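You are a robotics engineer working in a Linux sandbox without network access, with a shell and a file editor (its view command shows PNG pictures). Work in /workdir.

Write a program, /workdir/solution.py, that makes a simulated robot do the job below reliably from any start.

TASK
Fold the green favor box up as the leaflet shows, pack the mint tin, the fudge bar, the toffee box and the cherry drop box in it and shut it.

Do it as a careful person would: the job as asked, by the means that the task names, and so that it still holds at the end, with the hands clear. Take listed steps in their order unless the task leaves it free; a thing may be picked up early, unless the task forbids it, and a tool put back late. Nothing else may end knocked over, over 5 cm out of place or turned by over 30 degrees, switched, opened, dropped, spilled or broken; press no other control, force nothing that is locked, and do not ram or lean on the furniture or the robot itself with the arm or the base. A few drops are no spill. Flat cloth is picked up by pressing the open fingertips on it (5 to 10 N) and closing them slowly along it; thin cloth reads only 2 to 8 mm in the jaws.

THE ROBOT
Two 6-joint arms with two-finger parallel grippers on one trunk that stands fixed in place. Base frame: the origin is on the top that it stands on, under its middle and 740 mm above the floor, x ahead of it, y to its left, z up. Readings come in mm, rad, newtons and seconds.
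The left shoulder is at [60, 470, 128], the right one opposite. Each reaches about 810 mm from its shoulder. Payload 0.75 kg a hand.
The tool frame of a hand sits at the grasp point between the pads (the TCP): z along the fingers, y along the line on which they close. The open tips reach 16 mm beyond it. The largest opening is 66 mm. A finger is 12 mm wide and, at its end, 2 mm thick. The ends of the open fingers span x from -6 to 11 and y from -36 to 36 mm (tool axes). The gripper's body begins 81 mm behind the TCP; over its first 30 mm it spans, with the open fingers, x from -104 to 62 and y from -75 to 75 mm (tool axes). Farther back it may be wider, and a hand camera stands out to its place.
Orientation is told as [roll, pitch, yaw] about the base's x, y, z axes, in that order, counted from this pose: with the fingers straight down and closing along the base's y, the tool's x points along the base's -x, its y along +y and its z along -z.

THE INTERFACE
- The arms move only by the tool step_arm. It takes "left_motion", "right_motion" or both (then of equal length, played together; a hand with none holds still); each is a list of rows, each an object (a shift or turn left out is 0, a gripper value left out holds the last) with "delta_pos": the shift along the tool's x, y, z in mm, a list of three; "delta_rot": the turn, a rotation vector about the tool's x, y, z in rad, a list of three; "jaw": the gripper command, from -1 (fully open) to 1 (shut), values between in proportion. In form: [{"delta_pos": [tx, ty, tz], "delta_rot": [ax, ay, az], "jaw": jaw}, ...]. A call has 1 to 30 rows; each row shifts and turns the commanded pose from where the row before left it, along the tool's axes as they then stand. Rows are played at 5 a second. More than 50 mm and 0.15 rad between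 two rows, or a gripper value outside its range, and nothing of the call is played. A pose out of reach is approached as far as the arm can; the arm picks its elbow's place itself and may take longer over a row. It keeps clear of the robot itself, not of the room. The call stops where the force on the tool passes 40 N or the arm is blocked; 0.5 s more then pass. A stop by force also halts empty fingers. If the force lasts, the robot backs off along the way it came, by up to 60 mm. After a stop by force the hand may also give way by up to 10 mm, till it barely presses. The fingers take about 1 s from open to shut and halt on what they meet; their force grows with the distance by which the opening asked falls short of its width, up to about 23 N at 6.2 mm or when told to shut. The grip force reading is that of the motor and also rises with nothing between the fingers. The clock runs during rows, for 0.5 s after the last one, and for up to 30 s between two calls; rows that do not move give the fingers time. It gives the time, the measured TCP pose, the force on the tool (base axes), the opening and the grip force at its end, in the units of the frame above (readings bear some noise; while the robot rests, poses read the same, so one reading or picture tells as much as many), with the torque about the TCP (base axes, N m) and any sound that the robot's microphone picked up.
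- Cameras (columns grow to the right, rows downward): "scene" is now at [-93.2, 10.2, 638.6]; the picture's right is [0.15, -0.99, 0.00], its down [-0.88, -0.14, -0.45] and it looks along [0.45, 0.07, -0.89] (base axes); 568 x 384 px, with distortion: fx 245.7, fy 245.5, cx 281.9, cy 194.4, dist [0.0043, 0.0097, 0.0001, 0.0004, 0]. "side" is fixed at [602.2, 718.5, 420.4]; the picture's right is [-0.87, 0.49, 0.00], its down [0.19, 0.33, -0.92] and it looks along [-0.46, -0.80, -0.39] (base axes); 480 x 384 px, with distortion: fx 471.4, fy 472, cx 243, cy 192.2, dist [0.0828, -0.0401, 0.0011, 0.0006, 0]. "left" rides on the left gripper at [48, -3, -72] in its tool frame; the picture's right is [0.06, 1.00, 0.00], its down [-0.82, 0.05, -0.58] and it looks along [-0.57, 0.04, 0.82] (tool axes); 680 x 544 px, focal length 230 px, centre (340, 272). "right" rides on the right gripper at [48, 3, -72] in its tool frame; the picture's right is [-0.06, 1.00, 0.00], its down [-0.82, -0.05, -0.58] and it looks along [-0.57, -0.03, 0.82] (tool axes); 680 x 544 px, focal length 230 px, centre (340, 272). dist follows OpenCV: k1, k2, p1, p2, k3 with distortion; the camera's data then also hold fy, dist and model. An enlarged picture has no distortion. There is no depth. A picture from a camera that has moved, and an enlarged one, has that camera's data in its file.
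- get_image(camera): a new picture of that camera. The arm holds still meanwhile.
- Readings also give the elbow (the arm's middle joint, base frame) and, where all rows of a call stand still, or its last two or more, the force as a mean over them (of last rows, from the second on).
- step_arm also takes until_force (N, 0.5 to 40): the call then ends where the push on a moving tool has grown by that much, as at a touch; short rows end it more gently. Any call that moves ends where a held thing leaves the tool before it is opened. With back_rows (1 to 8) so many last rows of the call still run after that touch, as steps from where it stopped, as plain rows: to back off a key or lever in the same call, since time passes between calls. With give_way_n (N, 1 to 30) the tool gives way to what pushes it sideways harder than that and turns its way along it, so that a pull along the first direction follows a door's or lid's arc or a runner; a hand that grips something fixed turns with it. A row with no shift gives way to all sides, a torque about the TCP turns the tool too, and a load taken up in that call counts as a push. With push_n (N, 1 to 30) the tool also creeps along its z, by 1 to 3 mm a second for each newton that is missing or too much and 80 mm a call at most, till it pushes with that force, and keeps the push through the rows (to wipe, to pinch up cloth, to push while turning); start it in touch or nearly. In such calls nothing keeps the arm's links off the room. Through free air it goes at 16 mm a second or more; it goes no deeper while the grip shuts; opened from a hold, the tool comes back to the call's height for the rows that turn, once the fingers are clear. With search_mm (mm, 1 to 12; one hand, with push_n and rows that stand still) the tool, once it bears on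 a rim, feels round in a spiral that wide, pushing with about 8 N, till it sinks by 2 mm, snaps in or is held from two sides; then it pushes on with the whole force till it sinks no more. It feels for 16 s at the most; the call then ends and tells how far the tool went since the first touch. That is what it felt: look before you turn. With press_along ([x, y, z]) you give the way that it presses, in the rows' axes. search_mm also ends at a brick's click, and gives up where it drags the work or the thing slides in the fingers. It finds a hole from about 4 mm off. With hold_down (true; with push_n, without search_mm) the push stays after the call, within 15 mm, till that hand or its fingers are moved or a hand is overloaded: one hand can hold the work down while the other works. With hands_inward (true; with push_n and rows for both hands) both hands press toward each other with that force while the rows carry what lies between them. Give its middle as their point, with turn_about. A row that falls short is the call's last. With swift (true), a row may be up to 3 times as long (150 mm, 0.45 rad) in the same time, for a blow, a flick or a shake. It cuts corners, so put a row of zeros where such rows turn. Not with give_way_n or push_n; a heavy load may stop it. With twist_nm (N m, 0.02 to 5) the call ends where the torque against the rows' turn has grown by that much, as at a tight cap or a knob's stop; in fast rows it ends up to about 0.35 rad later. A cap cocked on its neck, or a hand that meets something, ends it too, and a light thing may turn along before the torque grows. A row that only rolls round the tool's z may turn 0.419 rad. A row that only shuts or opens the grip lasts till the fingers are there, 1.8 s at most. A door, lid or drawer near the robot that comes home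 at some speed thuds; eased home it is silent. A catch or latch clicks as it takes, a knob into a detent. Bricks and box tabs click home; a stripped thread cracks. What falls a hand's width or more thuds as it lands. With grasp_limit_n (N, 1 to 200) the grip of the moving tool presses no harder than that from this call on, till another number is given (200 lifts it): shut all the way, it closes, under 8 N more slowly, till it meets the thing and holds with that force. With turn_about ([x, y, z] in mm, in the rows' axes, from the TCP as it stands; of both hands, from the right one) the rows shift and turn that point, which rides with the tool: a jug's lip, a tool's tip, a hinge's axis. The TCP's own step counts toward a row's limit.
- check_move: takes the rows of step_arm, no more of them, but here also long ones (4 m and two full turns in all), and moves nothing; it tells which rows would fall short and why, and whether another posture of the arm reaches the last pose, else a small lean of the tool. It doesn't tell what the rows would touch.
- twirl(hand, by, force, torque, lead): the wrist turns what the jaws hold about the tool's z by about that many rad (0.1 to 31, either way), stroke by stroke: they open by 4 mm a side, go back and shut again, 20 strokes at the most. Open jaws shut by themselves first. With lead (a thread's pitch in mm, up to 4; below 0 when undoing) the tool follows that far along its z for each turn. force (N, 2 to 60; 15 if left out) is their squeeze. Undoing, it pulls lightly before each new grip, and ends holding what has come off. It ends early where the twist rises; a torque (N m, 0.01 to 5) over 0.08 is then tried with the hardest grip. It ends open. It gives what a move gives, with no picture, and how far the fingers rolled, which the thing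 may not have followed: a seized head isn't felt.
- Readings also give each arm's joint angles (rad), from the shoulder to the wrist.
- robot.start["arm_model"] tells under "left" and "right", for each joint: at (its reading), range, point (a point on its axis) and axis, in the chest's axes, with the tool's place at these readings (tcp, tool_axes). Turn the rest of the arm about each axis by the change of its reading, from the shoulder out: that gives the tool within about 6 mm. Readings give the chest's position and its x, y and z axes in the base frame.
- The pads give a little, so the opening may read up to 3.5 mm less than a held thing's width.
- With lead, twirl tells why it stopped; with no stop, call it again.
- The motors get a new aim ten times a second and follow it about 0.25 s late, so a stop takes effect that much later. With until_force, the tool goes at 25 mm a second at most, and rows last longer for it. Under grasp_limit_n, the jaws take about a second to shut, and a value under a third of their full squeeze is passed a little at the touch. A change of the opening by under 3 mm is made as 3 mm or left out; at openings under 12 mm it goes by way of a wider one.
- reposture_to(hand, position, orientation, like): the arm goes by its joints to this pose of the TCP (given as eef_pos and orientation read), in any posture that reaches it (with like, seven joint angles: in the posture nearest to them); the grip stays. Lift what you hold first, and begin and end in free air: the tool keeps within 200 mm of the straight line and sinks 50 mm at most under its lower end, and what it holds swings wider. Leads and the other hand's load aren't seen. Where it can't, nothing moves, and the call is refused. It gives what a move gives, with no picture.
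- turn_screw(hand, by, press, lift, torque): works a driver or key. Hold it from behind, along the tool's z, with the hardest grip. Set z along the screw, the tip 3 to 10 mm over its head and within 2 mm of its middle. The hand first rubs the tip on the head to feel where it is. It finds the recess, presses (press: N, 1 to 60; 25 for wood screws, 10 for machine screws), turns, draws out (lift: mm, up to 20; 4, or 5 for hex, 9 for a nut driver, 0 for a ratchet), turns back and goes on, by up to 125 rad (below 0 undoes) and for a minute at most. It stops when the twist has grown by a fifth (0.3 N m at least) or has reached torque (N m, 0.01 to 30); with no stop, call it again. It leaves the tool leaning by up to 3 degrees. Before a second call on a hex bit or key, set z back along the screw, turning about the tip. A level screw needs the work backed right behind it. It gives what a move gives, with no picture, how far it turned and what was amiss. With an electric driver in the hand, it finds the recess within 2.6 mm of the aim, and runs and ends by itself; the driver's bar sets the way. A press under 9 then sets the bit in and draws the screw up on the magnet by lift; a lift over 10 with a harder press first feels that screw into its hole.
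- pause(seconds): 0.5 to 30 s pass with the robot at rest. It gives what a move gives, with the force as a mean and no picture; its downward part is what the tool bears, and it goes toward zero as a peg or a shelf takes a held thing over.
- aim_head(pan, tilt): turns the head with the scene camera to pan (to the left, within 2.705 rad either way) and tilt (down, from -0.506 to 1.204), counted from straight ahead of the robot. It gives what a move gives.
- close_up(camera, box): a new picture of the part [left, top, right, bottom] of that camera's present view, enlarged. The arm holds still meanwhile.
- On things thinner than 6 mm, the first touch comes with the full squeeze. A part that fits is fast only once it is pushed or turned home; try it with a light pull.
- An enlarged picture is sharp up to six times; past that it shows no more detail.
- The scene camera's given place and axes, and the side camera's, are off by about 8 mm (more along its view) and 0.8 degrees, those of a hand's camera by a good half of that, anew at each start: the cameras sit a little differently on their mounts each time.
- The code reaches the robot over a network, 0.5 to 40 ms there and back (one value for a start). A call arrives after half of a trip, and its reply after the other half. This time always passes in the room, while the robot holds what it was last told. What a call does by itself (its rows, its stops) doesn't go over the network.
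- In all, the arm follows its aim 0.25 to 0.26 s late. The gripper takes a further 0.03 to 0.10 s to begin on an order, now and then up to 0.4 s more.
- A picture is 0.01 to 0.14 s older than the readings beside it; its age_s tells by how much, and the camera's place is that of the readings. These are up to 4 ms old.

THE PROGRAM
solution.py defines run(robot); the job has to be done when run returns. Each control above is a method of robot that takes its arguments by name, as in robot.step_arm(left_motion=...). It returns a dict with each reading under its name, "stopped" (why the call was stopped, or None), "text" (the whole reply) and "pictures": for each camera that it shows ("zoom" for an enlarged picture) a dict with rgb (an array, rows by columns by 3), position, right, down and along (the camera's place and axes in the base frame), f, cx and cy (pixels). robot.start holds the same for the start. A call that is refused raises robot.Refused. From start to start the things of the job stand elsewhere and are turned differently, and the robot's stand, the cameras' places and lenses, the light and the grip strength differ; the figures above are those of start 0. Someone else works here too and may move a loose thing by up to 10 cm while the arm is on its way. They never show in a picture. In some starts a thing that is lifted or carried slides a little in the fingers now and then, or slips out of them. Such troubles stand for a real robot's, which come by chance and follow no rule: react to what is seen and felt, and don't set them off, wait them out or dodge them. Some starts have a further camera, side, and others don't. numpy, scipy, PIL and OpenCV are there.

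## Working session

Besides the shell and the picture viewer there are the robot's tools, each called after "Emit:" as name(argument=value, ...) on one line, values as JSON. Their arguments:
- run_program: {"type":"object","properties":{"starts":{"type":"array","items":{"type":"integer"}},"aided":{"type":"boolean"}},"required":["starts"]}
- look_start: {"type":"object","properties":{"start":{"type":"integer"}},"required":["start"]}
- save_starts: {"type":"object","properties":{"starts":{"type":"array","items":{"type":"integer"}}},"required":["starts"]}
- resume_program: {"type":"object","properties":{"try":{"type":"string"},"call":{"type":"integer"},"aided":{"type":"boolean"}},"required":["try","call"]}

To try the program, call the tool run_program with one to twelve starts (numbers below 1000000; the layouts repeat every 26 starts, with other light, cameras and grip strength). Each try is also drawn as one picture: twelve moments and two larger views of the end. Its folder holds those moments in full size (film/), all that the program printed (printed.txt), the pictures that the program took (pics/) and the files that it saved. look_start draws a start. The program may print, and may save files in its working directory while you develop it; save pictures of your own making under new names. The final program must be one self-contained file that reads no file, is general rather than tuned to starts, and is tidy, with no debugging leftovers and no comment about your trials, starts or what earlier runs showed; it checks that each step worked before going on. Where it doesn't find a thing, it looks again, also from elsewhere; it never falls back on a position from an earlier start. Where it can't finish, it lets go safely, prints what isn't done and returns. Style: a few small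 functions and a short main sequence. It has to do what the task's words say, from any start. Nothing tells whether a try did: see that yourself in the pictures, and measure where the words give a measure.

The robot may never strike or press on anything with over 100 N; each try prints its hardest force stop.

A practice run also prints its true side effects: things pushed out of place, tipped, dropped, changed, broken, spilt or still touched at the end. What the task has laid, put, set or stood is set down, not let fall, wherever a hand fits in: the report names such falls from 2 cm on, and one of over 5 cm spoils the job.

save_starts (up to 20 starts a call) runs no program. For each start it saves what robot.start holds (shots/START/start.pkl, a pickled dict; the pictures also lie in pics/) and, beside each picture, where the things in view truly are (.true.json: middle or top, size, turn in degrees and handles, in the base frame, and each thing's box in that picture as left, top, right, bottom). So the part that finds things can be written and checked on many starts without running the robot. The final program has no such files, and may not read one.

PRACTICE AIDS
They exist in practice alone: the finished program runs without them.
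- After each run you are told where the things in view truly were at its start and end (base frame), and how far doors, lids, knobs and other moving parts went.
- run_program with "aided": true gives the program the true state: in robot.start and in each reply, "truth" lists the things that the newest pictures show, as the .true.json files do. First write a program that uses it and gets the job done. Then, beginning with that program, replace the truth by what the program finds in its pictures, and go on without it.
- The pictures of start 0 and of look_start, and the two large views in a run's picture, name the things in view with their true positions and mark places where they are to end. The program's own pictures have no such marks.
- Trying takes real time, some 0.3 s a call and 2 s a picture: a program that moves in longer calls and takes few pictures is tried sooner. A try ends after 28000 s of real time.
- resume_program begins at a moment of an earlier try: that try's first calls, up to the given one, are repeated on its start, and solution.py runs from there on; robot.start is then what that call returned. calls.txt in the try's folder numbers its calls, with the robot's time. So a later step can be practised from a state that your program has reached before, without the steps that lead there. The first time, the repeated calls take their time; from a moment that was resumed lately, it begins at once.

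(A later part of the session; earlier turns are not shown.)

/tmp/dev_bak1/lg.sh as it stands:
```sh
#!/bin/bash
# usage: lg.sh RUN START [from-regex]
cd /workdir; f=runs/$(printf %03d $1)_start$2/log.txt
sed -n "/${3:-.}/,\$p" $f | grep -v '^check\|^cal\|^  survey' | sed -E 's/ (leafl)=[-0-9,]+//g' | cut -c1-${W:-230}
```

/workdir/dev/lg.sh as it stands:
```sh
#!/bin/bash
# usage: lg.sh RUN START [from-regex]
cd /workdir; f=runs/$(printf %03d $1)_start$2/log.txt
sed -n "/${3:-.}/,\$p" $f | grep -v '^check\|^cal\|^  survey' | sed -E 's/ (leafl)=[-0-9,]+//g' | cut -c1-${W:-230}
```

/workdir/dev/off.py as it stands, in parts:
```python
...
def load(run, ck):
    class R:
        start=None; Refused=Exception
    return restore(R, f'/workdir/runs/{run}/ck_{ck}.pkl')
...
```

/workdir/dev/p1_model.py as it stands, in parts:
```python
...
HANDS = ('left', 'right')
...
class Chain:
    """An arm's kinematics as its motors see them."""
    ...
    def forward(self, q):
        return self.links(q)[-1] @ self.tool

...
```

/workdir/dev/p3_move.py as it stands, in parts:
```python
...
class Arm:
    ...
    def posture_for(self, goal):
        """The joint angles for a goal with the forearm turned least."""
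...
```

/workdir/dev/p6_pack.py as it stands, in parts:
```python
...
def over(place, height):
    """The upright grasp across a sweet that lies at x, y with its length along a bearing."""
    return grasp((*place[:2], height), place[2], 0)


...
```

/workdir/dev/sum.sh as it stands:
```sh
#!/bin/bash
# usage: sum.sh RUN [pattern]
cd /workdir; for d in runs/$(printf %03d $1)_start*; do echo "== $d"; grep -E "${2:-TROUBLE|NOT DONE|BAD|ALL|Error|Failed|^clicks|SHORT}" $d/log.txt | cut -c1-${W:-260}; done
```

Emit:
run_program(starts=[1,2,3,4,5,7], aided=true)

```text
start 1: the program ran to its end; ended at 806 s after 522 calls; force stops 0; side effects: none; picture: runs/054_start1/film.png
truly, at the start (base frame, mm): green favor box middle [223.0, -13.0, 2.0], turned 79.0 degrees; mint tin middle [277.0, -246.0, 9.0], turned 25.0 degrees; green favor box inside top [219.0, -13.0, 3.0], turned 79.0 degrees; fudge bar middle [107.0, -317.0, 9.0], turned -98.0 degrees; toffee box middle [136.0, 320.0, 9.0], turned 153.0 degrees; cherry drop box middle [287.0, 281.0, 9.0], turned 132.0 degrees; green favor box right front ear middle [323.0, 82.0, 2.0], turned to -0.0 degrees (shut 90.0, open 0.0); green favor box right inner wall middle [258.0, 162.0, 2.0], turned to 0.0 degrees (shut 90.0, open 0.0); green favor box right wall top middle [252.0, 133.0, 2.0], turned to 0.0 degrees (shut 90.0, open 0.0); green favor box right outer wall middle [247.0, 104.0, 2.0], turned to -0.0 degrees (shut 90.0, open 0.0); green favor box left front ear middle [278.0, -140.0, 2.0], turned to -0.0 degrees (shut 90.0, open 0.0); green favor box front wall middle [301.0, -29.0, 2.0], turned to 0.0 degrees (shut 90.0, open 0.0); green favor box left outer wall middle [199.0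, -131.0, 2.0], turned to -0.0 degrees (shut 90.0, open 0.0); green favor box left wall top middle [193.0, -160.0, 2.0], turned to 0.0 degrees (shut 90.0, open 0.0); green favor box right back ear middle [168.0, 113.0, 2.0], turned to 0.0 degrees (shut 90.0, open 0.0); green favor box left inner wall middle [187.0, -189.0, 2.0], turned to 0.0 degrees (shut 90.0, open 0.0)
truly, at the end (base frame, mm): green favor box middle [235.0, -2.0, 2.0], turned -94.0 degrees; mint tin middle [222.0, -42.0, 12.0], turned -93.0 degrees; fudge bar middle [268.0, -45.0, 12.0], turned -94.0 degrees; toffee box middle [227.0, 41.0, 12.0], turned 86.0 degrees; cherry drop box middle [272.0, 39.0, 12.0], turned 86.0 degrees; green favor box right wall top middle [229.0, -92.0, 55.0], turned to 88.7 degrees (shut 90.0, open 0.0); green favor box left wall top middle [242.0, 88.0, 55.0], turned to 86.9 degrees (shut 90.0, open 0.0); green favor box right back ear middle [259.0, -94.0, 26.0], turned to 89.5 degrees (shut 90.0, open 0.0); green favor box right outer wall middle [229.0, -95.0, 28.0], turned to 89.5 degrees (shut 90.0, open 0.0); green favor box left outer wall middle [242.0, 91.0, 28.0], turned to 89.5 degrees (shut 90.0, open 0.0); green favor box right lid wing middle [229.0, -84.0, 35.0], turned to 88.7 degrees (shut 90.0, open 0.0); green favor box right inner wall middle [230.0, -88.0, 29.0], turned to 90.5 degrees (shut 90.0, open 0.0); green favor box left lid wing middle [240.0, 80.0, 35.0], turned to 88.7 degrees (shut 90.0, open 0.0); green favor box left inner wall middle [241.0, 84.0, 29.0], turned to 92.3 degrees (shut 90.0, open 0.0); green favor box left front ear middle [211.0, 90.0, 27.0], turned to 89.5 degrees (shut 90.0, open 0.0); green favor box right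 front ear middle [198.0, -90.0, 27.0], turned to 89.5 degrees (shut 90.0, open 0.0)
truly, parts that move: green favor box right front ear turns from 90 (shut) to 0 (open) degrees: -0 at the start, -21.8 to 153.6 on the way, 89.5 at the end; green favor box right inner wall turns from 90 (shut) to 0 (open) degrees: 0 at the start, 0 to 100.4 on the way, 90.5 at the end; green favor box right wall top turns from 90 (shut) to 0 (open) degrees: 0 at the start, 0 to 99 on the way, 88.7 at the end; green favor box right outer wall turns from 90 (shut) to 0 (open) degrees: -0 at the start, -0 to 90.5 on the way, 89.5 at the end; green favor box left front ear turns from 90 (shut) to 0 (open) degrees: -0 at the start, -21.8 to 148.6 on the way, 89.5 at the end; green favor box front wall turns from 90 (shut) to 0 (open) degrees: 0 at the start, 0 to 144.1 on the way, 89 at the end; green favor box left outer wall turns from 90 (shut) to 0 (open) degrees: -0 at the start, -0 to 90.5 on the way, 89.5 at the end; green favor box left wall top turns from 90 (shut) to 0 (open) degrees: 0 at the start, 0 to 99.1 on the way, 86.9 at the end

start 2: the program ran to its end; ended at 204 s after 224 calls; force stops 0; side effects: none; picture: runs/054_start2/film.png
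truly, at the start (base frame, mm): green favor box middle [178.0, 5.0, 2.0], turned 67.0 degrees; mint tin middle [254.0, -357.0, 9.0], turned 57.0 degrees; green favor box inside top [174.0, 6.0, 3.0], turned 67.0 degrees; fudge bar middle [26.0, -249.0, 9.0], turned 147.0 degrees; toffee box middle [162.0, 310.0, 9.0], turned 91.0 degrees; cherry drop box middle [307.0, 250.0, 9.0], turned 17.0 degrees; green favor box left front ear middle [206.0, -131.0, 2.0], turned to -0.0 degrees (shut 90.0, open 0.0); green favor box right front ear middle [295.0, 78.0, 2.0], turned to -0.0 degrees (shut 90.0, open 0.0); green favor box right inner wall middle [248.0, 170.0, 2.0], turned to 0.0 degrees (shut 90.0, open 0.0); green favor box front wall middle [252.0, -27.0, 2.0], turned to 0.0 degrees (shut 90.0, open 0.0); green favor box right wall top middle [236.0, 143.0, 2.0], turned to 0.0 degrees (shut 90.0, open 0.0); green favor box right outer wall middle [225.0, 115.0, 2.0], turned to -0.0 degrees (shut 90.0, open 0.0); green favor box left outer wall middle [131.0, -106.0, 2.0], turned to -0.0 degrees (shut 90.0, open 0.0); green favor box left wall top middle [119.0, -133.0, 2.0], turned to 0.0 degrees (shut 90.0, open 0.0); green favor box left inner wall middle [108.0, -160.0, 2.0], turned to 0.0 degrees (shut 90.0, open 0.0); green favor box right back ear middle [149.0, 140.0, 2.0], turned to 0.0 degrees (shut 90.0, open 0.0)
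truly, at the end (base frame, mm): green favor box middle [178.0, 5.0, 2.0], turned 67.0 degrees; mint tin middle [290.0, -356.0, 9.0], turned 90.0 degrees; green favor box inside top [174.0, 6.0, 3.0], turned 67.0 degrees; fudge bar middle [26.0, -249.0, 9.0], turned 147.0 degrees; toffee box middle [162.0, 302.0, 9.0], turned 91.0 degrees; cherry drop box middle [300.0, 343.0, 9.0], turned 90.0 degrees; green favor box right inner wall middle [248.0, 170.0, 2.0], turned to 0.0 degrees (shut 90.0, open 0.0); green favor box right wall top middle [236.0, 143.0, 2.0], turned to 0.0 degrees (shut 90.0, open 0.0); green favor box left front ear middle [206.0, -131.0, 2.0], turned to -0.0 degrees (shut 90.0, open 0.0); green favor box right outer wall middle [225.0, 115.0, 2.0], turned to -0.0 degrees (shut 90.0, open 0.0); green favor box right back ear middle [149.0, 140.0, 2.0], turned to 0.0 degrees (shut 90.0, open 0.0); green favor box right front ear middle [295.0, 78.0, 2.0], turned to -0.0 degrees (shut 90.0, open 0.0); green favor box left inner wall middle [108.0, -160.0, 2.0], turned to 0.0 degrees (shut 90.0, open 0.0); green favor box left wall top middle [119.0, -133.0, 2.0], turned to 0.0 degrees (shut 90.0, open 0.0); green favor box left outer wall middle [131.0, -106.0, 2.0], turned to -0.0 degrees (shut 90.0, open 0.0); green favor box right lid wing middle [70.0, 161.0, 2.0], turned to 0.0 degrees (shut 90.0, open 0.0)
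truly, parts that move: green favor box left front ear turns from 90 (shut) to 0 (open) degrees: -0 at the start, -0 to -0 on the way, -0 at the end; green favor box right front ear turns from 90 (shut) to 0 (open) degrees: -0 at the start, -0 to -0 on the way, -0 at the end; green favor box right inner wall turns from 90 (shut) to 0 (open) degrees: 0 at the start, 0 to 0 on the way, 0 at the end; green favor box front wall turns from 90 (shut) to 0 (open) degrees: 0 at the start, 0 to 0 on the way, 0 at the end; green favor box right wall top turns from 90 (shut) to 0 (open) degrees: 0 at the start, 0 to 0 on the way, 0 at the end; green favor box right outer wall turns from 90 (shut) to 0 (open) degrees: -0 at the start, -0 to -0 on the way, -0 at the end; green favor box left outer wall turns from 90 (shut) to 0 (open) degrees: -0 at the start, -0 to -0 on the way, -0 at the end; green favor box left wall top turns from 90 (shut) to 0 (open) degrees: 0 at the start, 0 to 0 on the way, 0 at the end

start 3: the program ran to its end; ended at 764 s after 506 calls; force stops 0; side effects: none; picture: runs/054_start3/film.png
truly, at the start (base frame, mm): green favor box middle [242.0, -32.0, 2.0], turned 100.0 degrees; mint tin middle [195.0, -305.0, 9.0], turned -110.0 degrees; green favor box inside top [238.0, -33.0, 3.0], turned 100.0 degrees; fudge bar middle [254.0, -413.0, 9.0], turned 9.0 degrees; toffee box middle [164.0, 260.0, 9.0], turned -3.0 degrees; cherry drop box middle [268.0, 266.0, 9.0], turned 169.0 degrees; green favor box right front ear middle [300.0, 93.0, 2.0], turned to -0.0 degrees (shut 90.0, open 0.0); green favor box front wall middle [321.0, -18.0, 2.0], turned to 0.0 degrees (shut 90.0, open 0.0); green favor box left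 inner wall middle [273.0, -208.0, 2.0], turned to 0.0 degrees (shut 90.0, open 0.0); green favor box left front ear middle [339.0, -130.0, 2.0], turned to -0.0 degrees (shut 90.0, open 0.0); green favor box left wall top middle [268.0, -180.0, 2.0], turned to 0.0 degrees (shut 90.0, open 0.0); green favor box left outer wall middle [262.0, -150.0, 2.0], turned to -0.0 degrees (shut 90.0, open 0.0); green favor box right outer wall middle [221.0, 86.0, 2.0], turned to -0.0 degrees (shut 90.0, open 0.0); green favor box right wall top middle [216.0, 116.0, 2.0], turned to 0.0 degrees (shut 90.0, open 0.0); green favor box right inner wall middle [211.0, 145.0, 2.0], turned to 0.0 degrees (shut 90.0, open 0.0); green favor box left back ear middle [183.0, -157.0, 2.0], turned to 0.0 degrees (shut 90.0, open 0.0)
truly, at the end (base frame, mm): green favor box middle [245.0, -3.0, 2.0], turned -93.0 degrees; mint tin middle [231.0, -41.0, 12.0], turned -95.0 degrees; fudge bar middle [277.0, -46.0, 12.0], turned 87.0 degrees; toffee box middle [237.0, 39.0, 12.0], turned -94.0 degrees; cherry drop box middle [281.0, 39.0, 12.0], turned -93.0 degrees; green favor box right wall top middle [240.0, -93.0, 55.0], turned to 83.7 degrees (shut 90.0, open 0.0); green favor box left wall top middle [250.0, 87.0, 55.0], turned to 88.1 degrees (shut 90.0, open 0.0); green favor box right back ear middle [270.0, -95.0, 26.0], turned to 89.5 degrees (shut 90.0, open 0.0); green favor box right outer wall middle [239.0, -97.0, 28.0], turned to 89.5 degrees (shut 90.0, open 0.0); green favor box left outer wall middle [250.0, 90.0, 28.0], turned to 89.5 degrees (shut 90.0, open 0.0); green favor box right inner wall middle [240.0, -90.0, 29.0], turned to 95.5 degrees (shut 90.0, open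 0.0); green favor box right lid wing middle [240.0, -86.0, 34.0], turned to 88.8 degrees (shut 90.0, open 0.0); green favor box left inner wall middle [250.0, 83.0, 29.0], turned to 91.1 degrees (shut 90.0, open 0.0); green favor box left lid wing middle [249.0, 79.0, 34.0], turned to 88.7 degrees (shut 90.0, open 0.0); green favor box left front ear middle [219.0, 88.0, 27.0], turned to 89.5 degrees (shut 90.0, open 0.0); green favor box right front ear middle [209.0, -91.0, 27.0], turned to 89.5 degrees (shut 90.0, open 0.0)
truly, parts that move: green favor box right front ear turns from 90 (shut) to 0 (open) degrees: -0 at the start, -19.2 to 160 on the way, 89.5 at the end; green favor box front wall turns from 90 (shut) to 0 (open) degrees: 0 at the start, 0 to 143.1 on the way, 89.1 at the end; green favor box left inner wall turns from 90 (shut) to 0 (open) degrees: 0 at the start, 0 to 110.4 on the way, 91.1 at the end; green favor box left front ear turns from 90 (shut) to 0 (open) degrees: -0 at the start, -19.2 to 154.3 on the way, 89.5 at the end; green favor box left wall top turns from 90 (shut) to 0 (open) degrees: 0 at the start, 0 to 99.2 on the way, 88.1 at the end; green favor box left outer wall turns from 90 (shut) to 0 (open) degrees: -0 at the start, -0 to 90.5 on the way, 89.5 at the end; green favor box right outer wall turns from 90 (shut) to 0 (open) degrees: -0 at the start, -0 to 90.5 on the way, 89.5 at the end; green favor box right wall top turns from 90 (shut) to 0 (open) degrees: 0 at the start, 0 to 99.1 on the way, 83.7 at the end

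start 4: the program ran to its end; ended at 770 s after 502 calls; force stops 0; side effects: none; picture: runs/054_start4/film.png
truly, at the start (base frame, mm): green favor box middle [177.0, -7.0, 2.0], turned 73.0 degrees; mint tin middle [242.0, -267.0, 9.0], turned 24.0 degrees; green favor box inside top [173.0, -6.0, 3.0], turned 73.0 degrees; fudge bar middle [23.0, -182.0, 9.0], turned -178.0 degrees; toffee box middle [217.0, 301.0, 9.0], turned 11.0 degrees; cherry drop box middle [103.0, 346.0, 9.0], turned 11.0 degrees; green favor box left front ear middle [220.0, -138.0, 2.0], turned to -0.0 degrees (shut 90.0, open 0.0); green favor box front wall middle [254.0, -30.0, 2.0], turned to 0.0 degrees (shut 90.0, open 0.0); green favor box left outer wall middle [142.0, -122.0, 2.0], turned to -0.0 degrees (shut 90.0, open 0.0); green favor box left wall top middle [134.0, -150.0, 2.0], turned to 0.0 degrees (shut 90.0, open 0.0); green favor box right front ear middle [285.0, 79.0, 2.0], turned to -0.0 degrees (shut 90.0, open 0.0); green favor box right inner wall middle [228.0, 165.0, 2.0], turned to 0.0 degrees (shut 90.0, open 0.0); green favor box left inner wall middle [126.0, -178.0, 2.0], turned to 0.0 degrees (shut 90.0, open 0.0); green favor box right wall top middle [220.0, 137.0, 2.0], turned to 0.0 degrees (shut 90.0, open 0.0); green favor box right outer wall middle [211.0, 108.0, 2.0], turned to -0.0 degrees (shut 90.0, open 0.0); green favor box left back ear middle [68.0, -93.0, 2.0], turned to 0.0 degrees (shut 90.0, open 0.0)
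truly, at the end (base frame, mm): green favor box middle [242.0, 4.0, 2.0], turned -93.0 degrees; mint tin middle [229.0, -36.0, 12.0], turned -93.0 degrees; fudge bar middle [275.0, -39.0, 12.0], turned 88.0 degrees; toffee box middle [234.0, 47.0, 12.0], turned 87.0 degrees; cherry drop box middle [278.0, 46.0, 12.0], turned 87.0 degrees; green favor box left wall top middle [246.0, 94.0, 55.0], turned to 85.6 degrees (shut 90.0, open 0.0); green favor box left outer wall middle [246.0, 97.0, 28.0], turned to 89.5 degrees (shut 90.0, open 0.0); green favor box right wall top middle [238.0, -86.0, 55.0], turned to 88.5 degrees (shut 90.0, open 0.0); green favor box left inner wall middle [246.0, 90.0, 29.0], turned to 93.6 degrees (shut 90.0, open 0.0); green favor box left lid wing middle [245.0, 86.0, 35.0], turned to 88.7 degrees (shut 90.0, open 0.0); green favor box left front ear middle [215.0, 95.0, 27.0], turned to 89.5 degrees (shut 90.0, open 0.0); green favor box right back ear middle [268.0, -87.0, 26.0], turned to 89.5 degrees (shut 90.0, open 0.0); green favor box right outer wall middle [238.0, -90.0, 28.0], turned to 89.5 degrees (shut 90.0, open 0.0); green favor box right lid wing middle [238.0, -78.0, 35.0], turned to 88.7 degrees (shut 90.0, open 0.0); green favor box right inner wall middle [238.0, -82.0, 29.0], turned to 90.7 degrees (shut 90.0, open 0.0); green favor box right front ear middle [207.0, -85.0, 27.0], turned to 89.5 degrees (shut 90.0, open 0.0)
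truly, parts that move: green favor box left front ear turns from 90 (shut) to 0 (open) degrees: -0 at the start, -34.5 to 155.8 on the way, 89.5 at the end; green favor box front wall turns from 90 (shut) to 0 (open) degrees: 0 at the start, 0 to 148.3 on the way, 89 at the end; green favor box left outer wall turns from 90 (shut) to 0 (open) degrees: -0 at the start, -0 to 90.5 on the way, 89.5 at the end; green favor box left wall top turns from 90 (shut) to 0 (open) degrees: 0 at the start, 0 to 98.8 on the way, 85.6 at the end; green favor box right front ear turns from 90 (shut) to 0 (open) degrees: -0 at the start, -34.5 to 155.9 on the way, 89.5 at the end; green favor box right inner wall turns from 90 (shut) to 0 (open) degrees: 0 at the start, 0 to 99.7 on the way, 90.7 at the end; green favor box left inner wall turns from 90 (shut) to 0 (open) degrees: 0 at the start, 0 to 103.2 on the way, 93.6 at the end; green favor box right wall top turns from 90 (shut) to 0 (open) degrees: 0 at the start, 0 to 99 on the way, 88.5 at the end

start 5: the program ran to its end; ended at 726 s after 465 calls; force stops 0; side effects: none; picture: runs/054_start5/film.png
truly, at the start (base frame, mm): green favor box middle [274.0, 98.0, 2.0], turned 115.0 degrees; mint tin middle [182.0, -308.0, 9.0], turned 54.0 degrees; green favor box inside top [271.0, 96.0, 3.0], turned 115.0 degrees; fudge bar middle [301.0, -346.0, 9.0], turned -158.0 degrees; toffee box middle [295.0, 372.0, 9.0], turned -5.0 degrees; cherry drop box middle [77.0, 316.0, 9.0], turned 61.0 degrees; green favor box left inner wall middle [351.0, -64.0, 2.0], turned to 0.0 degrees (shut 90.0, open 0.0); green favor box left wall top middle [338.0, -37.0, 2.0], turned to 0.0 degrees (shut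 90.0, open 0.0); green favor box left outer wall middle [326.0, -10.0, 2.0], turned to -0.0 degrees (shut 90.0, open 0.0); green favor box left back ear middle [251.0, -38.0, 2.0], turned to 0.0 degrees (shut 90.0, open 0.0); green favor box left front ear middle [394.0, 29.0, 2.0], turned to -0.0 degrees (shut 90.0, open 0.0); green favor box left lid wing middle [172.0, -62.0, 2.0], turned to 0.0 degrees (shut 90.0, open 0.0); green favor box back wall middle [201.0, 64.0, 2.0], turned to -0.0 degrees (shut 90.0, open 0.0); green favor box front wall middle [347.0, 132.0, 2.0], turned to 0.0 degrees (shut 90.0, open 0.0); green favor box right front ear middle [297.0, 234.0, 2.0], turned to -0.0 degrees (shut 90.0, open 0.0); green favor box right outer wall middle [223.0, 207.0, 2.0], turned to -0.0 degrees (shut 90.0, open 0.0)
truly, at the end (base frame, mm): green favor box middle [240.0, 2.0, 2.0], turned -92.0 degrees; mint tin middle [229.0, -35.0, 12.0], turned -92.0 degrees; fudge bar middle [274.0, -39.0, 12.0], turned -92.0 degrees; toffee box middle [232.0, 45.0, 12.0], turned -93.0 degrees; cherry drop box middle [276.0, 46.0, 12.0], turned 88.0 degrees; green favor box left wall top middle [244.0, 93.0, 55.0], turned to 86.8 degrees (shut 90.0, open 0.0); green favor box right wall top middle [237.0, -88.0, 55.0], turned to 84.7 degrees (shut 90.0, open 0.0); green favor box left outer wall middle [244.0, 96.0, 28.0], turned to 89.5 degrees (shut 90.0, open 0.0); green favor box right back ear middle [267.0, -89.0, 26.0], turned to 89.5 degrees (shut 90.0, open 0.0); green favor box left lid wing middle [243.0, 85.0, 35.0], turned to 88.7 degrees (shut 90.0, open 0.0); green favor box left inner wall middle [244.0, 89.0, 29.0], turned to 92.4 degrees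 (shut 90.0, open 0.0); green favor box right outer wall middle [237.0, -91.0, 28.0], turned to 89.5 degrees (shut 90.0, open 0.0); green favor box left front ear middle [213.0, 94.0, 27.0], turned to 89.5 degrees (shut 90.0, open 0.0); green favor box right lid wing middle [237.0, -80.0, 35.0], turned to 88.7 degrees (shut 90.0, open 0.0); green favor box right inner wall middle [237.0, -84.0, 29.0], turned to 94.5 degrees (shut 90.0, open 0.0); green favor box right front ear middle [206.0, -86.0, 27.0], turned to 89.5 degrees (shut 90.0, open 0.0)
truly, parts that move: green favor box left inner wall turns from 90 (shut) to 0 (open) degrees: 0 at the start, 0 to 99.5 on the way, 92.4 at the end; green favor box left wall top turns from 90 (shut) to 0 (open) degrees: 0 at the start, 0 to 99.1 on the way, 86.8 at the end; green favor box left outer wall turns from 90 (shut) to 0 (open) degrees: -0 at the start, -0 to 90.5 on the way, 89.5 at the end; green favor box left back ear turns from 90 (shut) to 0 (open) degrees: 0 at the start, -40.4 to 153.8 on the way, 89.5 at the end; green favor box left front ear turns from 90 (shut) to 0 (open) degrees: -0 at the start, -7.5 to 152.2 on the way, 89.5 at the end; green favor box left lid wing turns from 90 (shut) to 0 (open) degrees: 0 at the start, 0 to 111.6 on the way, 88.7 at the end; green favor box back wall turns from 90 (shut) to 0 (open) degrees: -0 at the start, -0 to 159.2 on the way, 91.3 at the end; green favor box front wall turns from 90 (shut) to 0 (open) degrees: 0 at the start, 0 to 138.3 on the way, 89.1 at the end

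start 7: the program ran to its end; ended at 601 s after 445 calls; force stops 0; side effects: none; picture: runs/054_start7/film.png
truly, at the start (base frame, mm): green favor box middle [220.0, -121.0, 2.0], turned 85.0 degrees; mint tin middle [80.0, -299.0, 9.0], turned 0.0 degrees; green favor box inside top [216.0, -121.0, 3.0], turned 85.0 degrees; fudge bar middle [235.0, -371.0, 9.0], turned -94.0 degrees; toffee box middle [225.0, 150.0, 9.0], turned 79.0 degrees; cherry drop box middle [113.0, 320.0, 9.0], turned 68.0 degrees; green favor box left inner wall middle [205.0, -300.0, 2.0], turned to 0.0 degrees (shut 90.0, open 0.0); green favor box left front ear middle [289.0, -241.0, 2.0], turned to -0.0 degrees (shut 90.0, open 0.0); green favor box left wall top middle [207.0, -271.0, 2.0], turned to 0.0 degrees (shut 90.0, open 0.0); green favor box left outer wall middle [210.0, -241.0, 2.0], turned to -0.0 degrees (shut 90.0, open 0.0)
truly, at the end (base frame, mm): green favor box middle [252.0, -25.0, 2.0], turned -91.0 degrees; mint tin middle [80.0, -299.0, 9.0], turned 0.0 degrees; green favor box inside top [256.0, -25.0, 3.0], turned -91.0 degrees; fudge bar middle [285.0, -38.0, 12.0], turned -88.0 degrees; toffee box middle [296.0, 346.0, 9.0], turned 90.0 degrees; cherry drop box middle [113.0, 320.0, 9.0], turned 68.0 degrees; green favor box right lid wing middle [343.0, -127.0, 93.0], turned to -0.5 degrees (shut 90.0, open 0.0); green favor box right wall top middle [250.0, -150.0, 46.0], turned to 53.5 degrees (shut 90.0, open 0.0); green favor box right inner wall middle [250.0, -124.0, 55.0], turned to 63.3 degrees (shut 90.0, open 0.0); green favor box right outer wall middle [250.0, -135.0, 22.0], turned to 51.5 degrees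 (shut 90.0, open 0.0); green favor box right back ear middle [282.0, -116.0, 28.0], turned to 88.1 degrees (shut 90.0, open 0.0); green favor box right front ear middle [219.0, -115.0, 27.0], turned to 88.1 degrees (shut 90.0, open 0.0); green favor box left lid wing middle [346.0, 75.0, 93.0], turned to 0.0 degrees (shut 90.0, open 0.0); green favor box left wall top middle [253.0, 66.0, 55.0], turned to 87.4 degrees (shut 90.0, open 0.0); green favor box lid middle [344.0, -26.0, 93.0], turned to -41.4 degrees (shut 90.0, open 0.0); green favor box tuck flap middle [396.0, -27.0, 147.0], turned to -0.0 degrees (shut 90.0, open 0.0)
truly, parts that move: green favor box left inner wall turns from 90 (shut) to 0 (open) degrees: 0 at the start, 0 to 109.7 on the way, 91.8 at the end; green favor box left front ear turns from 90 (shut) to 0 (open) degrees: -0 at the start, -52.9 to 155.1 on the way, 89.4 at the end; green favor box left wall top turns from 90 (shut) to 0 (open) degrees: 0 at the start, 0 to 98.9 on the way, 87.4 at the end; green favor box left outer wall turns from 90 (shut) to 0 (open) degrees: -0 at the start, -0.1 to 90.5 on the way, 89.4 at the end; green favor box front wall turns from 90 (shut) to 0 (open) degrees: 0 at the start, 0 to 153.3 on the way, 88.1 at the end; green favor box left back ear turns from 90 (shut) to 0 (open) degrees: 0 at the start, -32.6 to 151 on the way, 89.4 at the end; green favor box back wall turns from 90 (shut) to 0 (open) degrees: -0 at the start, -0.1 to 155.2 on the way, 87.9 at the end; green favor box right inner wall turns from 90 (shut) to 0 (open) degrees: 0 at the start, 0 to 109.4 on the way, 63.3 at the end
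```

```bash
cd /workdir; dev/sum.sh 54
```

```text
== runs/054_start1
clicks 4
   ALL {'front': 89, 'front ear-': 90, 'front ear+': 90, 'back': 91, 'lid': 89, 'wing+': 88, 'back ear+': 90, 'back ear-': 90, 'outer+': 90, 'inner-': 92, 'top-': 88, 'outer-': 90, 'top+': 88, 'inner+': 91, 'tuck flap': 91, 'wing-': 88}
== runs/054_start2
    raise Failed('there is no room to fold the box')
<run_path>.Failed: there is no room to fold the box
== runs/054_start3
clicks 4
   ALL {'front': 89, 'front ear-': 90, 'front ear+': 89, 'back': 91, 'lid': 90, 'wing+': 88, 'back ear+': 90, 'back ear-': 90, 'outer+': 89, 'inner-': 92, 'top-': 89, 'outer-': 89, 'top+': 83, 'inner+': 96, 'tuck flap': 89, 'wing-': 88}
== runs/054_start4
clicks 4
   ALL {'front': 89, 'front ear-': 89, 'front ear+': 90, 'back': 91, 'lid': 89, 'wing+': 88, 'back ear+': 89, 'back ear-': 89, 'outer+': 90, 'inner-': 94, 'top-': 86, 'outer-': 90, 'top+': 87, 'inner+': 92, 'tuck flap': 91, 'wing-': 88}
== runs/054_start5
clicks 4
   ALL {'front': 89, 'front ear-': 90, 'front ear+': 89, 'back': 91, 'lid': 89, 'back ear+': 90, 'back ear-': 90, 'outer+': 90, 'inner-': 94, 'top-': 85, 'outer-': 90, 'inner+': 95, 'top+': 85, 'tuck flap': 91, 'wing-': 88, 'wing+': 88}
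== runs/054_start7
clicks 2
  SHORT ["left hand out of reach, approached as far as the arm can: row 2 (row 2: the arm would meet the robot's body; short by 5.0 mm and 0.0 rad)"]
  SHORT ["left hand out of reach, approached as far as the arm can: row 1 (row 1: the arm would meet the robot's body; short by 6.0 mm and 0.017 rad)"]
  SHORT ["left hand out of reach, approached as far as the arm can: row 1 (row 1: the arm would meet the robot's body; short by 14.0 mm and 0.035 rad)"]
  SHORT ["left hand out of reach, approached as far as the arm can: row 1 (row 1: the arm would meet the robot's body; short by 4.0 mm and 0.0 rad)"]
    raise Failed(f'the {name} is not packed')
<run_path>.Failed: the cherry drop box is not packed
```

```bash
cd /workdir; grep -v '^check\|^cal' runs/054_start2/log.txt | grep -v 'survey \(fudge\|mint\)' | head -40 | cut -c1-150; W=220 dev/lg.sh 54 7 'CKPT ears' | sed '/Traceback/q'
```

```text
scene 0.79 [180.    3.1   0.    0.    0.  -23.3] edge 352
## cal   |
CKPT cal call 26 t 27.8
  survey cherr 0.97 [310.9 247.5  16.3] err [ 3.9 -2.5 -0.7]
  survey toffe 0.96 [165.4 306.8  90.7] err [ 3.4 -3.2 -0.3]
spot cherry drop box [305 340 -90]
  hover cherr 0.96 [309.7 246.9  17.2] err [ 2.7 -3.1  0.2]
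gripped  L 22,274,5 e-1,-1,-1 F-2,0,3 g35 |
  in hand cherr 0.78 [304.7 340.5  89.9] err [ 3.7 -2.5 -0.1]
along -1.26412971538867
down     L -19,358,5 e-1,0,-1 F0,0,4 g35 | cherr=300,343,9,90
  survey cherr 0.97 [303.3 339.4  89.1] err [ 3.3 -3.6 -0.9]
  survey toffe 0.96 [165.6 306.8  90.9] err [ 3.6 -3.2 -0.1]
spot mint tin [ 295 -360   90]
  hover mint  0.95 [ 253.7 -358.8   57.4] err [-0.3 -1.8  0.4]
gripped  R 210,-304,4 e-1,-1,-2 F0,0,6 g39 |
  in hand mint  0.88 [ 293.9 -360.6   89.5] err [ 0.9 -2.6 -0.5]
along 0.8988858090976266
down     R 246,-288,5 e-3,1,-1 F1,0,3 g39 | mint =292,-355,10,90
  survey cherr 0.97 [303.3 339.3  89.2] err [ 3.3 -3.7 -0.8]
  survey toffe 0.96 [165.6 306.8  90.9] err [ 3.6 -3.2 -0.1]
spot toffee box [ 35 270 -90]
  draw toffe 0.82 [164.5 308.3  90.9] err [ 2.5 -1.7 -0.1]
pressed 5 L -133,275,18 e0,2,1 F-1,3,25 g18 | mint =290,-356,9,90
drawn    L -128,268,18 e2,2,1 F-3,11,16 g18 | toffe=163,302,8,91
  survey cherr 0.98 [303.3 339.3  89.3] err [ 3.3 -3.7 -0.7]
  survey toffe 0.97 [166.9 297.3  90.9] err [ 2.9 -2.7 -0.1]
spot toffee box [ 35 270 -90]
  draw toffe 0.89 [166.2 298.7  90.8] err [ 2.2 -1.3 -0.2]
pressed 5 L -128,265,18 e-1,1,1 F-2,3,20 g18 | toffe=164,300,8,91
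drawn    L -128,265,18 e2,-1,2 F4,-5,6 g18 |
  survey cherr 0.97 [303.3 339.4  89.1] err [ 3.3 -3.6 -0.9]
  survey toffe 0.97 [166.7 298.1  91. ] err [ 3.7 -2.9 -0. ]
spot toffee box [ 35 270 -90]
  draw toffe 0.89 [165.5 299.8  90.7] err [ 2.5 -1.2 -0.3]
pressed 5 L -129,266,18 e-1,1,2 F-1,0,23 g18 |
drawn    L -130,266,18 e1,0,2 F6,-6,6 g18 |
  survey cherr 0.98 [303.3 339.3  89.3] err [ 3.3 -3.7 -0.7]
  survey toffe 0.96 [165.4 298.9  90.2] err [ 3.4 -3.1 -0.8]
spot toffee box [ 35 270 -90]
CKPT ears call 222 t 343.6
ear      L -31,-92,18 e-1,-2,-8 F0,-6,4 g2 R 52,49,28 e-3,1,0 F2,4,0 g2 | box=244,2,2,-178,0
upright  L -26,-93,14 e-1,-3,-8 F1,-2,4 g2 R 53,49,29 e-2,1,1 F1,4,1 g2 | back=91
righted  L 3,-91,79 e-1,-1,-6 F0,2,-4 g40 R 53,49,29 e-2,1,1 F1,3,1 g2 |
lifted   L 13,-222,7 e1,0,0 F4,-2,-3 g0 R 53,53,38 e-3,2,-7 F2,7,-2 g2 | box=245,-1,12,-179,5 front=84 outer+=2 back=87
up       L 10,-102,67 e-2,-1,-5 F-3,7,1 g48 R 51,50,27 e-4,2,-1 F-1,-11,14 g2 | box=247,0,2,-180,0 top-=10 inner-=7 outer-=90 front=87 back ear-=90 outer+=1
down     L 9,-73,34 e-3,0,-3 F-2,5,2 g48 R 51,50,27 e-4,2,-1 F-2,-8,14 g2 | top-=99 inner-=17
gap 44   L 10,-74,15 e-2,0,-4 F-2,7,2 g44 R 51,50,27 e-4,2,-1 F-2,-9,14 g2 | inner-=42
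gap 40   L 9,-77,3 e-3,-1,-4 F1,-3,10 g40 R 51,49,27 e-4,1,-1 F-1,-9,14 g2 | inner-=49
gap 30   L 10,-80,4 e-2,1,-4 F3,-12,-1 g28 R 51,49,27 e-4,1,-1 F0,-4,12 g2 | inner-=61 outer-=89
gap 22   L 11,-84,4 e-1,1,-4 F2,-13,0 g23 R 51,48,27 e-4,0,-1 F-1,-2,12 g2 | box=246,3,2,-179,0 inner-=80 top-=85
STOP stopped in row 1 (left hand): the held thing left the tool; the commanded pose is now the measured one
gap 16   L 13,-87,6 e1,0,-1 F2,-5,-2 g16 R 51,48,28 e0,0,0 F0,0,1 g2 | inner-=109 top-=70
gap 11   L 13,-89,6 e1,0,-1 F2,-8,0 g11 R 51,49,27 e0,0,0 F1,0,0 g2 |
shut     L 13,-90,7 e1,0,0 F2,-8,0 g8 R 51,48,28 e0,0,0 F0,1,-1 g2 |
lifted   L 13,-91,11 e1,-1,-1 F3,-7,-2 g8 R 13,221,8 e1,-1,1 F1,1,-4 g0 | box=247,3,14,-179,5 top-=72
up       L 12,-91,7 e0,-1,-1 F-2,7,4 g8 R 11,101,71 e-1,0,-1 F-2,-6,1 g48 | box=249,3,3,-179,1 top+=7 inner+=5 outer+=90 front ear+=90
down     L 12,-91,7 e0,-1,-1 F0,5,3 g8 R 13,72,38 e1,-1,1 F-2,-4,2 g48 | top+=98 inner+=10
gap 44   L 12,-90,7 e0,-1,-1 F-1,5,4 g8 R 13,71,20 e1,-3,1 F-2,-4,2 g44 | inner+=35
gap 40   L 12,-90,7 e0,-1,-1 F0,4,4 g8 R 13,75,6 e1,-1,-2 F-1,3,4 g39 | inner+=51
gap 30   L 13,-90,6 e1,0,-1 F1,2,2 g8 R 14,80,5 e2,-1,-2 F3,9,-2 g30 | box=247,1,3,-179,1 inner-=107 inner+=60 top-=73
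STOP stopped in row 1 (right hand): the held thing left the tool; the commanded pose is now the measured one
gap 22   L 13,-89,6 e0,0,0 F1,-2,2 g8 R 13,86,8 e1,1,1 F0,0,-5 g22 | inner+=102 top+=71
gap 16   L 13,-90,6 e0,0,0 F1,-2,0 g8 R 12,88,8 e0,1,1 F2,8,-2 g16 |
STOP stopped in row 1 (right hand): the held thing left the tool; the commanded pose is now the measured one
gap 11   L 14,-89,6 e0,0,0 F0,0,1 g8 R 11,90,8 e-1,0,1 F-3,-5,0 g11 | inner+=108
shut     L 14,-89,6 e0,0,0 F0,-1,0 g8 R 11,90,7 e-1,0,0 F-3,-4,0 g8 |
CKPT rolled call 282 t 433.9
  CLOSE {('r', 'hand'): (14, 'rail', '2/16')}
look [97.2] 0.64 [ 245.    -3.  -178.4] {}
above    L 9,-91,97 e-1,0,1 F-2,0,-4 g44 R 11,88,98 e-2,0,2 F1,2,-2 g44 | top+=70 inner-=105
  SOUND ['heard: click, click']
pressed  L 5,-90,57 e-1,-1,1 F0,-2,16 g44 R 4,91,57 e-2,2,1 F0,1,19 g44 | top-=88 outer-=90 inner-=92
lifted   L 4,-90,107 e-2,-1,1 F0,1,-5 g44 R 4,91,109 e-2,2,3 F1,0,-4 g44 |
look [98.2 90.6 81.7 90.8 83.1 74.2 82.3 74.7 65.8] 0.41 [ 243.8   -2.6 -178.2] {'outer+': 90, 'top+': 88, 'inner+': 92, 'outer-': 90, 'top-': 88, 'inner-': 92}
clicks 2
## sides |
CKPT sides call 293 t 449.3
  hover fudge 0.93 [ 251.9 -417.3   90.4] err [-6.1 -2.3  0.4]
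gripped  R 7,415,6 e2,0,0 F4,2,0 g33 | fudge=256,-415,9,-89
  in hand fudge 0.87 [253.4 -46.7  98.3] err [-6.6 -3.7  6.3]
along 0.7553324545727783
down     R -8,40,9 e0,1,0 F0,0,1 g33 | fudge=256,-40,12,-89
shoved   R -16,40,11 e0,0,2 F-3,-7,0 g0 | box=252,-25,1,-181,0 fudge=285,-38,11,-88 inner+=63 outer+=52 top+=54
packed   |
  hover cherr 0.97 [109.6 317.8  68.7] err [-3.4 -2.2  0.7]
  SHORT ["left hand out of reach, approached as far as the arm can: row 2 (row 2: the arm would meet the robot's body; short by 5.0 mm and 0.0 rad)"]
  SHORT ["left hand out of reach, approached as far as the arm can: row 1 (row 1: the arm would meet the robot's body; short by 6.0 mm and 0.017 rad)"]
  SHORT ["left hand out of reach, approached as far as the arm can: row 1 (row 1: the arm would meet the robot's body; short by 14.0 mm and 0.035 rad)"]
  SHORT ["left hand out of reach, approached as far as the arm can: row 1 (row 1: the arm would meet the robot's body; short by 4.0 mm and 0.0 rad)"]
gripped  L 124,-326,23 e0,-2,17 F0,0,3 g0 |
  hover cherr 0.95 [109.4 317.9  68.6] err [-3.6 -2.1  0.6]
gripped  L 125,-326,22 e1,-1,16 F0,1,1 g0 |
  hover cherr 0.97 [109.3 317.8  68.3] err [-3.7 -2.2  0.3]
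gripped  L 125,-325,24 e0,-1,18 F0,-1,2 g0 |
  hover cherr 0.96 [109.3 318.3  68.1] err [-3.7 -1.7  0.1]
gripped  L 124,-325,27 e0,0,21 F0,0,1 g0 |
  hover cherr 0.97 [109.5 318.1  68.3] err [-3.5 -1.9  0.3]
gripped  L 124,-324,27 e0,1,21 F0,0,4 g0 |
  hover cherr 0.96 [109.5 318.4  68.1] err [-3.5 -1.6  0.1]
gripped  L 125,-325,26 e1,0,20 F0,-1,1 g0 |
Traceback (most recent call last):
```

```bash
cd /workdir; W=170 dev/lg.sh 54 7 'CKPT square' | sed '/CKPT ears/q' | grep -v '^look\|^pinch'; grep '^check' runs/054_start2/log.txt | sed -n 3,7p; grep -c STOP runs/054_start*/log.txt
```

```text
CKPT square call 108 t 114.9
over     L -36,6,6 e0,2,2 F1,-5,19 g66 R 27,-37,24 e18,-2,10 F10,-4,21 g0 | box=266,0,2,0,0 front=140 front ear-=-9 front ear+=-9
## front | front ear-=-24 front ear+=-24
CKPT front call 124 t 156.7
gripped  L 54,33,31 e0,1,1 F1,-2,0 g2 | front=90
## turned | box=266,4,2,-179,0
CKPT turned call 140 t 183.5
80       L 12,40,4 e-2,0,1 F2,-4,20 g66 R -79,99,114 e-5,1,-1 F8,2,-2 g2 | box=268,2,2,-179,0 front=88 back=75 lid=6
110      L 12,40,4 e-2,0,1 F0,-4,21 g66 R -52,99,117 e-3,1,4 F10,-1,5 g3 | back=96 lid=-9
137      L 12,39,4 e-2,-1,0 F1,-3,20 g66 R -32,98,97 e-1,0,-1 F3,-2,15 g2 | back=138 back ear+=-5 lid=-62
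bear 7   L 12,39,4 e-2,-1,0 F0,-4,19 g66 R -19,98,94 e-3,0,4 F2,3,13 g2 | back=144 back ear+=-22
bear 9   L 12,39,4 e-2,-1,0 F1,-4,20 g66 R -19,98,92 e-2,0,1 F-2,6,16 g2 | back=147 back ear+=-28 lid=-65
bear 10  L 12,39,4 e-2,-1,0 F1,-4,19 g66 R -18,98,91 e-1,0,1 F0,4,16 g2 | back ear+=-33
bear 10  L 12,40,4 e-2,0,0 F0,-3,20 g66 R -16,98,86 e0,0,-4 F-2,4,14 g2 | back=154 back ear+=-56 lid=-72
bear 8   L 12,40,4 e-2,0,1 F1,-4,18 g66 R -15,98,85 e1,0,-5 F1,7,12 g2 | back ear+=-60
bear 5   L 12,40,4 e-2,0,1 F1,-4,19 g66 R -15,98,85 e1,0,-5 F0,6,9 g2 |
bear 2   L 12,40,4 e-2,0,1 F0,-3,19 g66 R -16,98,86 e1,0,-4 F1,6,7 g2 | back ear+=-58
bear 0   L 12,40,4 e-2,0,1 F-1,-2,19 g66 R -16,98,87 e1,0,-3 F1,3,6 g2 | back ear+=-56 lid=-71
waited   L 12,40,4 e-2,0,1 F-1,-2,19 g66 R -16,98,87 e1,0,-3 F1,3,6 g2 |
open     L 12,40,4 e-2,0,1 F0,-2,19 g66 R -80,100,104 e-4,2,-1 F1,1,1 g50 | back=88 back ear+=-33 lid=-43
out      L 12,40,4 e-2,0,1 F-1,-1,19 g66 R -93,159,100 e0,1,-3 F5,2,-5 g50 |
## back  | back ear-=-33
CKPT back call 174 t 246.2
held     L 55,-50,27 e-1,-2,-1 F2,-6,2 g2 |
slid     L 49,-49,27 e-6,-1,-1 F3,1,16 g2 | box=241,5,2,-179,0
back ear+ L 57,-48,27 e-6,-1,-1 F2,1,10 g2 R -36,57,13 e-3,0,-5 F-2,-5,0 g0 | back ear+=153 front=86 back=82
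rest     L 57,-48,27 e-6,-1,-1 F2,0,11 g2 R -25,130,79 e-4,2,-4 F0,0,-4 g0 | back ear+=89
front ear+ L 58,-48,27 e-6,-1,-1 F2,1,11 g2 R 28,58,12 e-6,1,-6 F0,-4,2 g0 | front ear+=152 back=80
rest     L 58,-48,27 e-5,-1,-1 F1,2,11 g2 R 15,123,81 e-5,2,-5 F0,1,-4 g0 | front ear+=88
let go   L 62,-67,90 e-3,-1,-6 F0,1,-4 g40 R 15,122,83 e-5,1,-3 F0,1,-4 g0 |
held     L 61,-66,93 e-5,0,-3 F0,-1,-3 g40 R 54,50,26 e-2,2,-2 F1,6,-1 g2 | box=242,3,2,-179,0
  CLOSE {('l', 'wing-'): (-3, 'f-', '9/13')}
back ear- L -35,-59,13 e-2,-2,-5 F-1,5,0 g0 R 58,49,27 e-2,3,-1 F1,2,0 g2 | box=243,1,2,-180,0 back ear-=151
rest     L -23,-130,78 e-1,-2,-5 F-1,0,-5 g0 R 58,49,27 e-1,3,-1 F1,2,0 g2 | back ear-=88
front ear- L 30,-57,12 e-4,0,-6 F-1,4,1 g0 R 58,49,28 e-1,3,0 F0,1,-1 g2 | front ear-=155
rest     L 19,-123,82 e-1,-2,-5 F0,0,-4 g0 R 58,49,29 e-1,3,1 F0,1,0 g2 | front ear-=90
let go   L 19,-122,83 e-2,-1,-3 F-1,0,-4 g0 R 61,66,90 e-2,2,-5 F0,0,-4 g40 |
## ears  |
CKPT ears call 222 t 343.6
check every row is in reach
check every row is in reach
check every row is in reach
check every row is in reach
check every row is in reach
runs/054_start1/log.txt:2
runs/054_start2/log.txt:0
runs/054_start3/log.txt:2
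runs/054_start4/log.txt:5
runs/054_start5/log.txt:4
runs/054_start7/log.txt:3
```

```bash
cd /workdir; grep -n '^check\|spot toffee\|draw toffe' runs/054_start2/log.txt | sed -n 1,12p; python3 dev/off.py <<'E'
for s in (1,3,4,5,7):
    T=pickle.load(open(f'/workdir/runs/054_start{s}/trace.pkl','rb'))
    st=pickle.load(open(f'/workdir/shots/{s}/start.pkl','rb'))
    for h in HANDS:
        ch=Chain(st,h); rows=[(t['t'],*(ch.forward(t['q'])[:3,3]-ch.forward(t['aim'])[:3,3])) for t in T if t['hand']==h and t['tip'][2,3]>60 and not t['push'].any() and t['n']>4]
        rows=np.array(rows); print(s,h[0],*[np.round(np.median(rows[(rows[:,0]>=a)&(rows[:,0]<b),1:],axis=0)).astype(int) for a,b in ((0,15),(15,30),(30,120),(120,250),(250,350),(450,600)) if ((rows[:,0]>=a)&(rows[:,0]<b)).any()])
rig=load('054_start2','cal')
for pl in ((165.6,306.8,90.9),(165.6,306.8,270.9),(35,270,-90)):
    try: print(pl, np.degrees(rig.left.posture_for(over(pl,6))))
    except Failed as e: print(pl,e)
print(rig.left.chain.points[0], np.degrees(rig.left.chain.range))
E
```

```text
22:check every row is in reach
33:check every row is in reach
43:spot toffee box [ 35 270 -90]
44:check every row is in reach
45:  draw toffe 0.82 [164.5 308.3  90.9] err [ 2.5 -1.7 -0.1]
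52:spot toffee box [ 35 270 -90]
53:check every row is in reach
54:  draw toffe 0.89 [166.2 298.7  90.8] err [ 2.2 -1.3 -0.2]
61:spot toffee box [ 35 270 -90]
62:check every row is in reach
63:  draw toffe 0.89 [165.5 299.8  90.7] err [ 2.5 -1.2 -0.3]
70:spot toffee box [ 35 270 -90]
1 l [0 0 0] [1 0 0] [ 0 -1  0] [ 0 -2  0] [-1 -3  1] [ 1  1 -2]
1 r [0 0 0] [-1  0  0] [ 0  1 -1] [ 1 -2 -2] [ 0 -2 -1] [ 1 -1 -1]
3 l [0 0 3] [0 0 2] [-1  0  0] [ 0  0 -1] [-1  0  2] [ 0  0 -1]
3 r [1 0 0] [ 0 -1 -1] [-1  1 -2] [-1  1 -3] [-1  0 -3] [-1  0 -1]
4 l [ 0  1 -1] [ 1  1 -1] [ 0  1 -2] [ 1  1 -2] [ 1  1 -1] [ 0  0 -2]
4 r [0 0 1] [ 0 -1  0] [-1  0  1] [-1 -1  0] [-2 -1  1] [-1  0 -1]
5 l [ 0  0 -1] [ 0 -1 -1] [ 1  0 -1] [ 0 -1 -2] [ 1  0 -2] [-1  1  0]
5 r [0 0 1] [1 0 1] [1 0 0] [-1  0  0] [0 0 0] [ 0 -1 -1]
7 l [ 0  2 -4] [ 1  2 -4] [ 0  1 -2] [-1  0 -4] [ 1  1 -3] [  2 -10  36]
7 r [ 1 -2 -3] [ 0 -1 -4] [ 0 -2 -2] [ 2 -2 -3] [ 2 -1 -5] [ 0 -1 -3]
(165.6, 306.8, 90.9) [ 56.9 -14.3 149.3   0.3  45.9 -35.1]
(165.6, 306.8, 270.9) [ 55.7 -15.6 150.5   0.4  46.  143.6]
(35, 270, -90) the left hand cannot reach [ 35. 270.   6.]
[ 59.7 470.1  79.9] [[-175.  175.]
 [-104.   70.]
 [   2.  178.]
 [-175.  175.]
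 [-105.  126.]
 [-175.  175.]]
```

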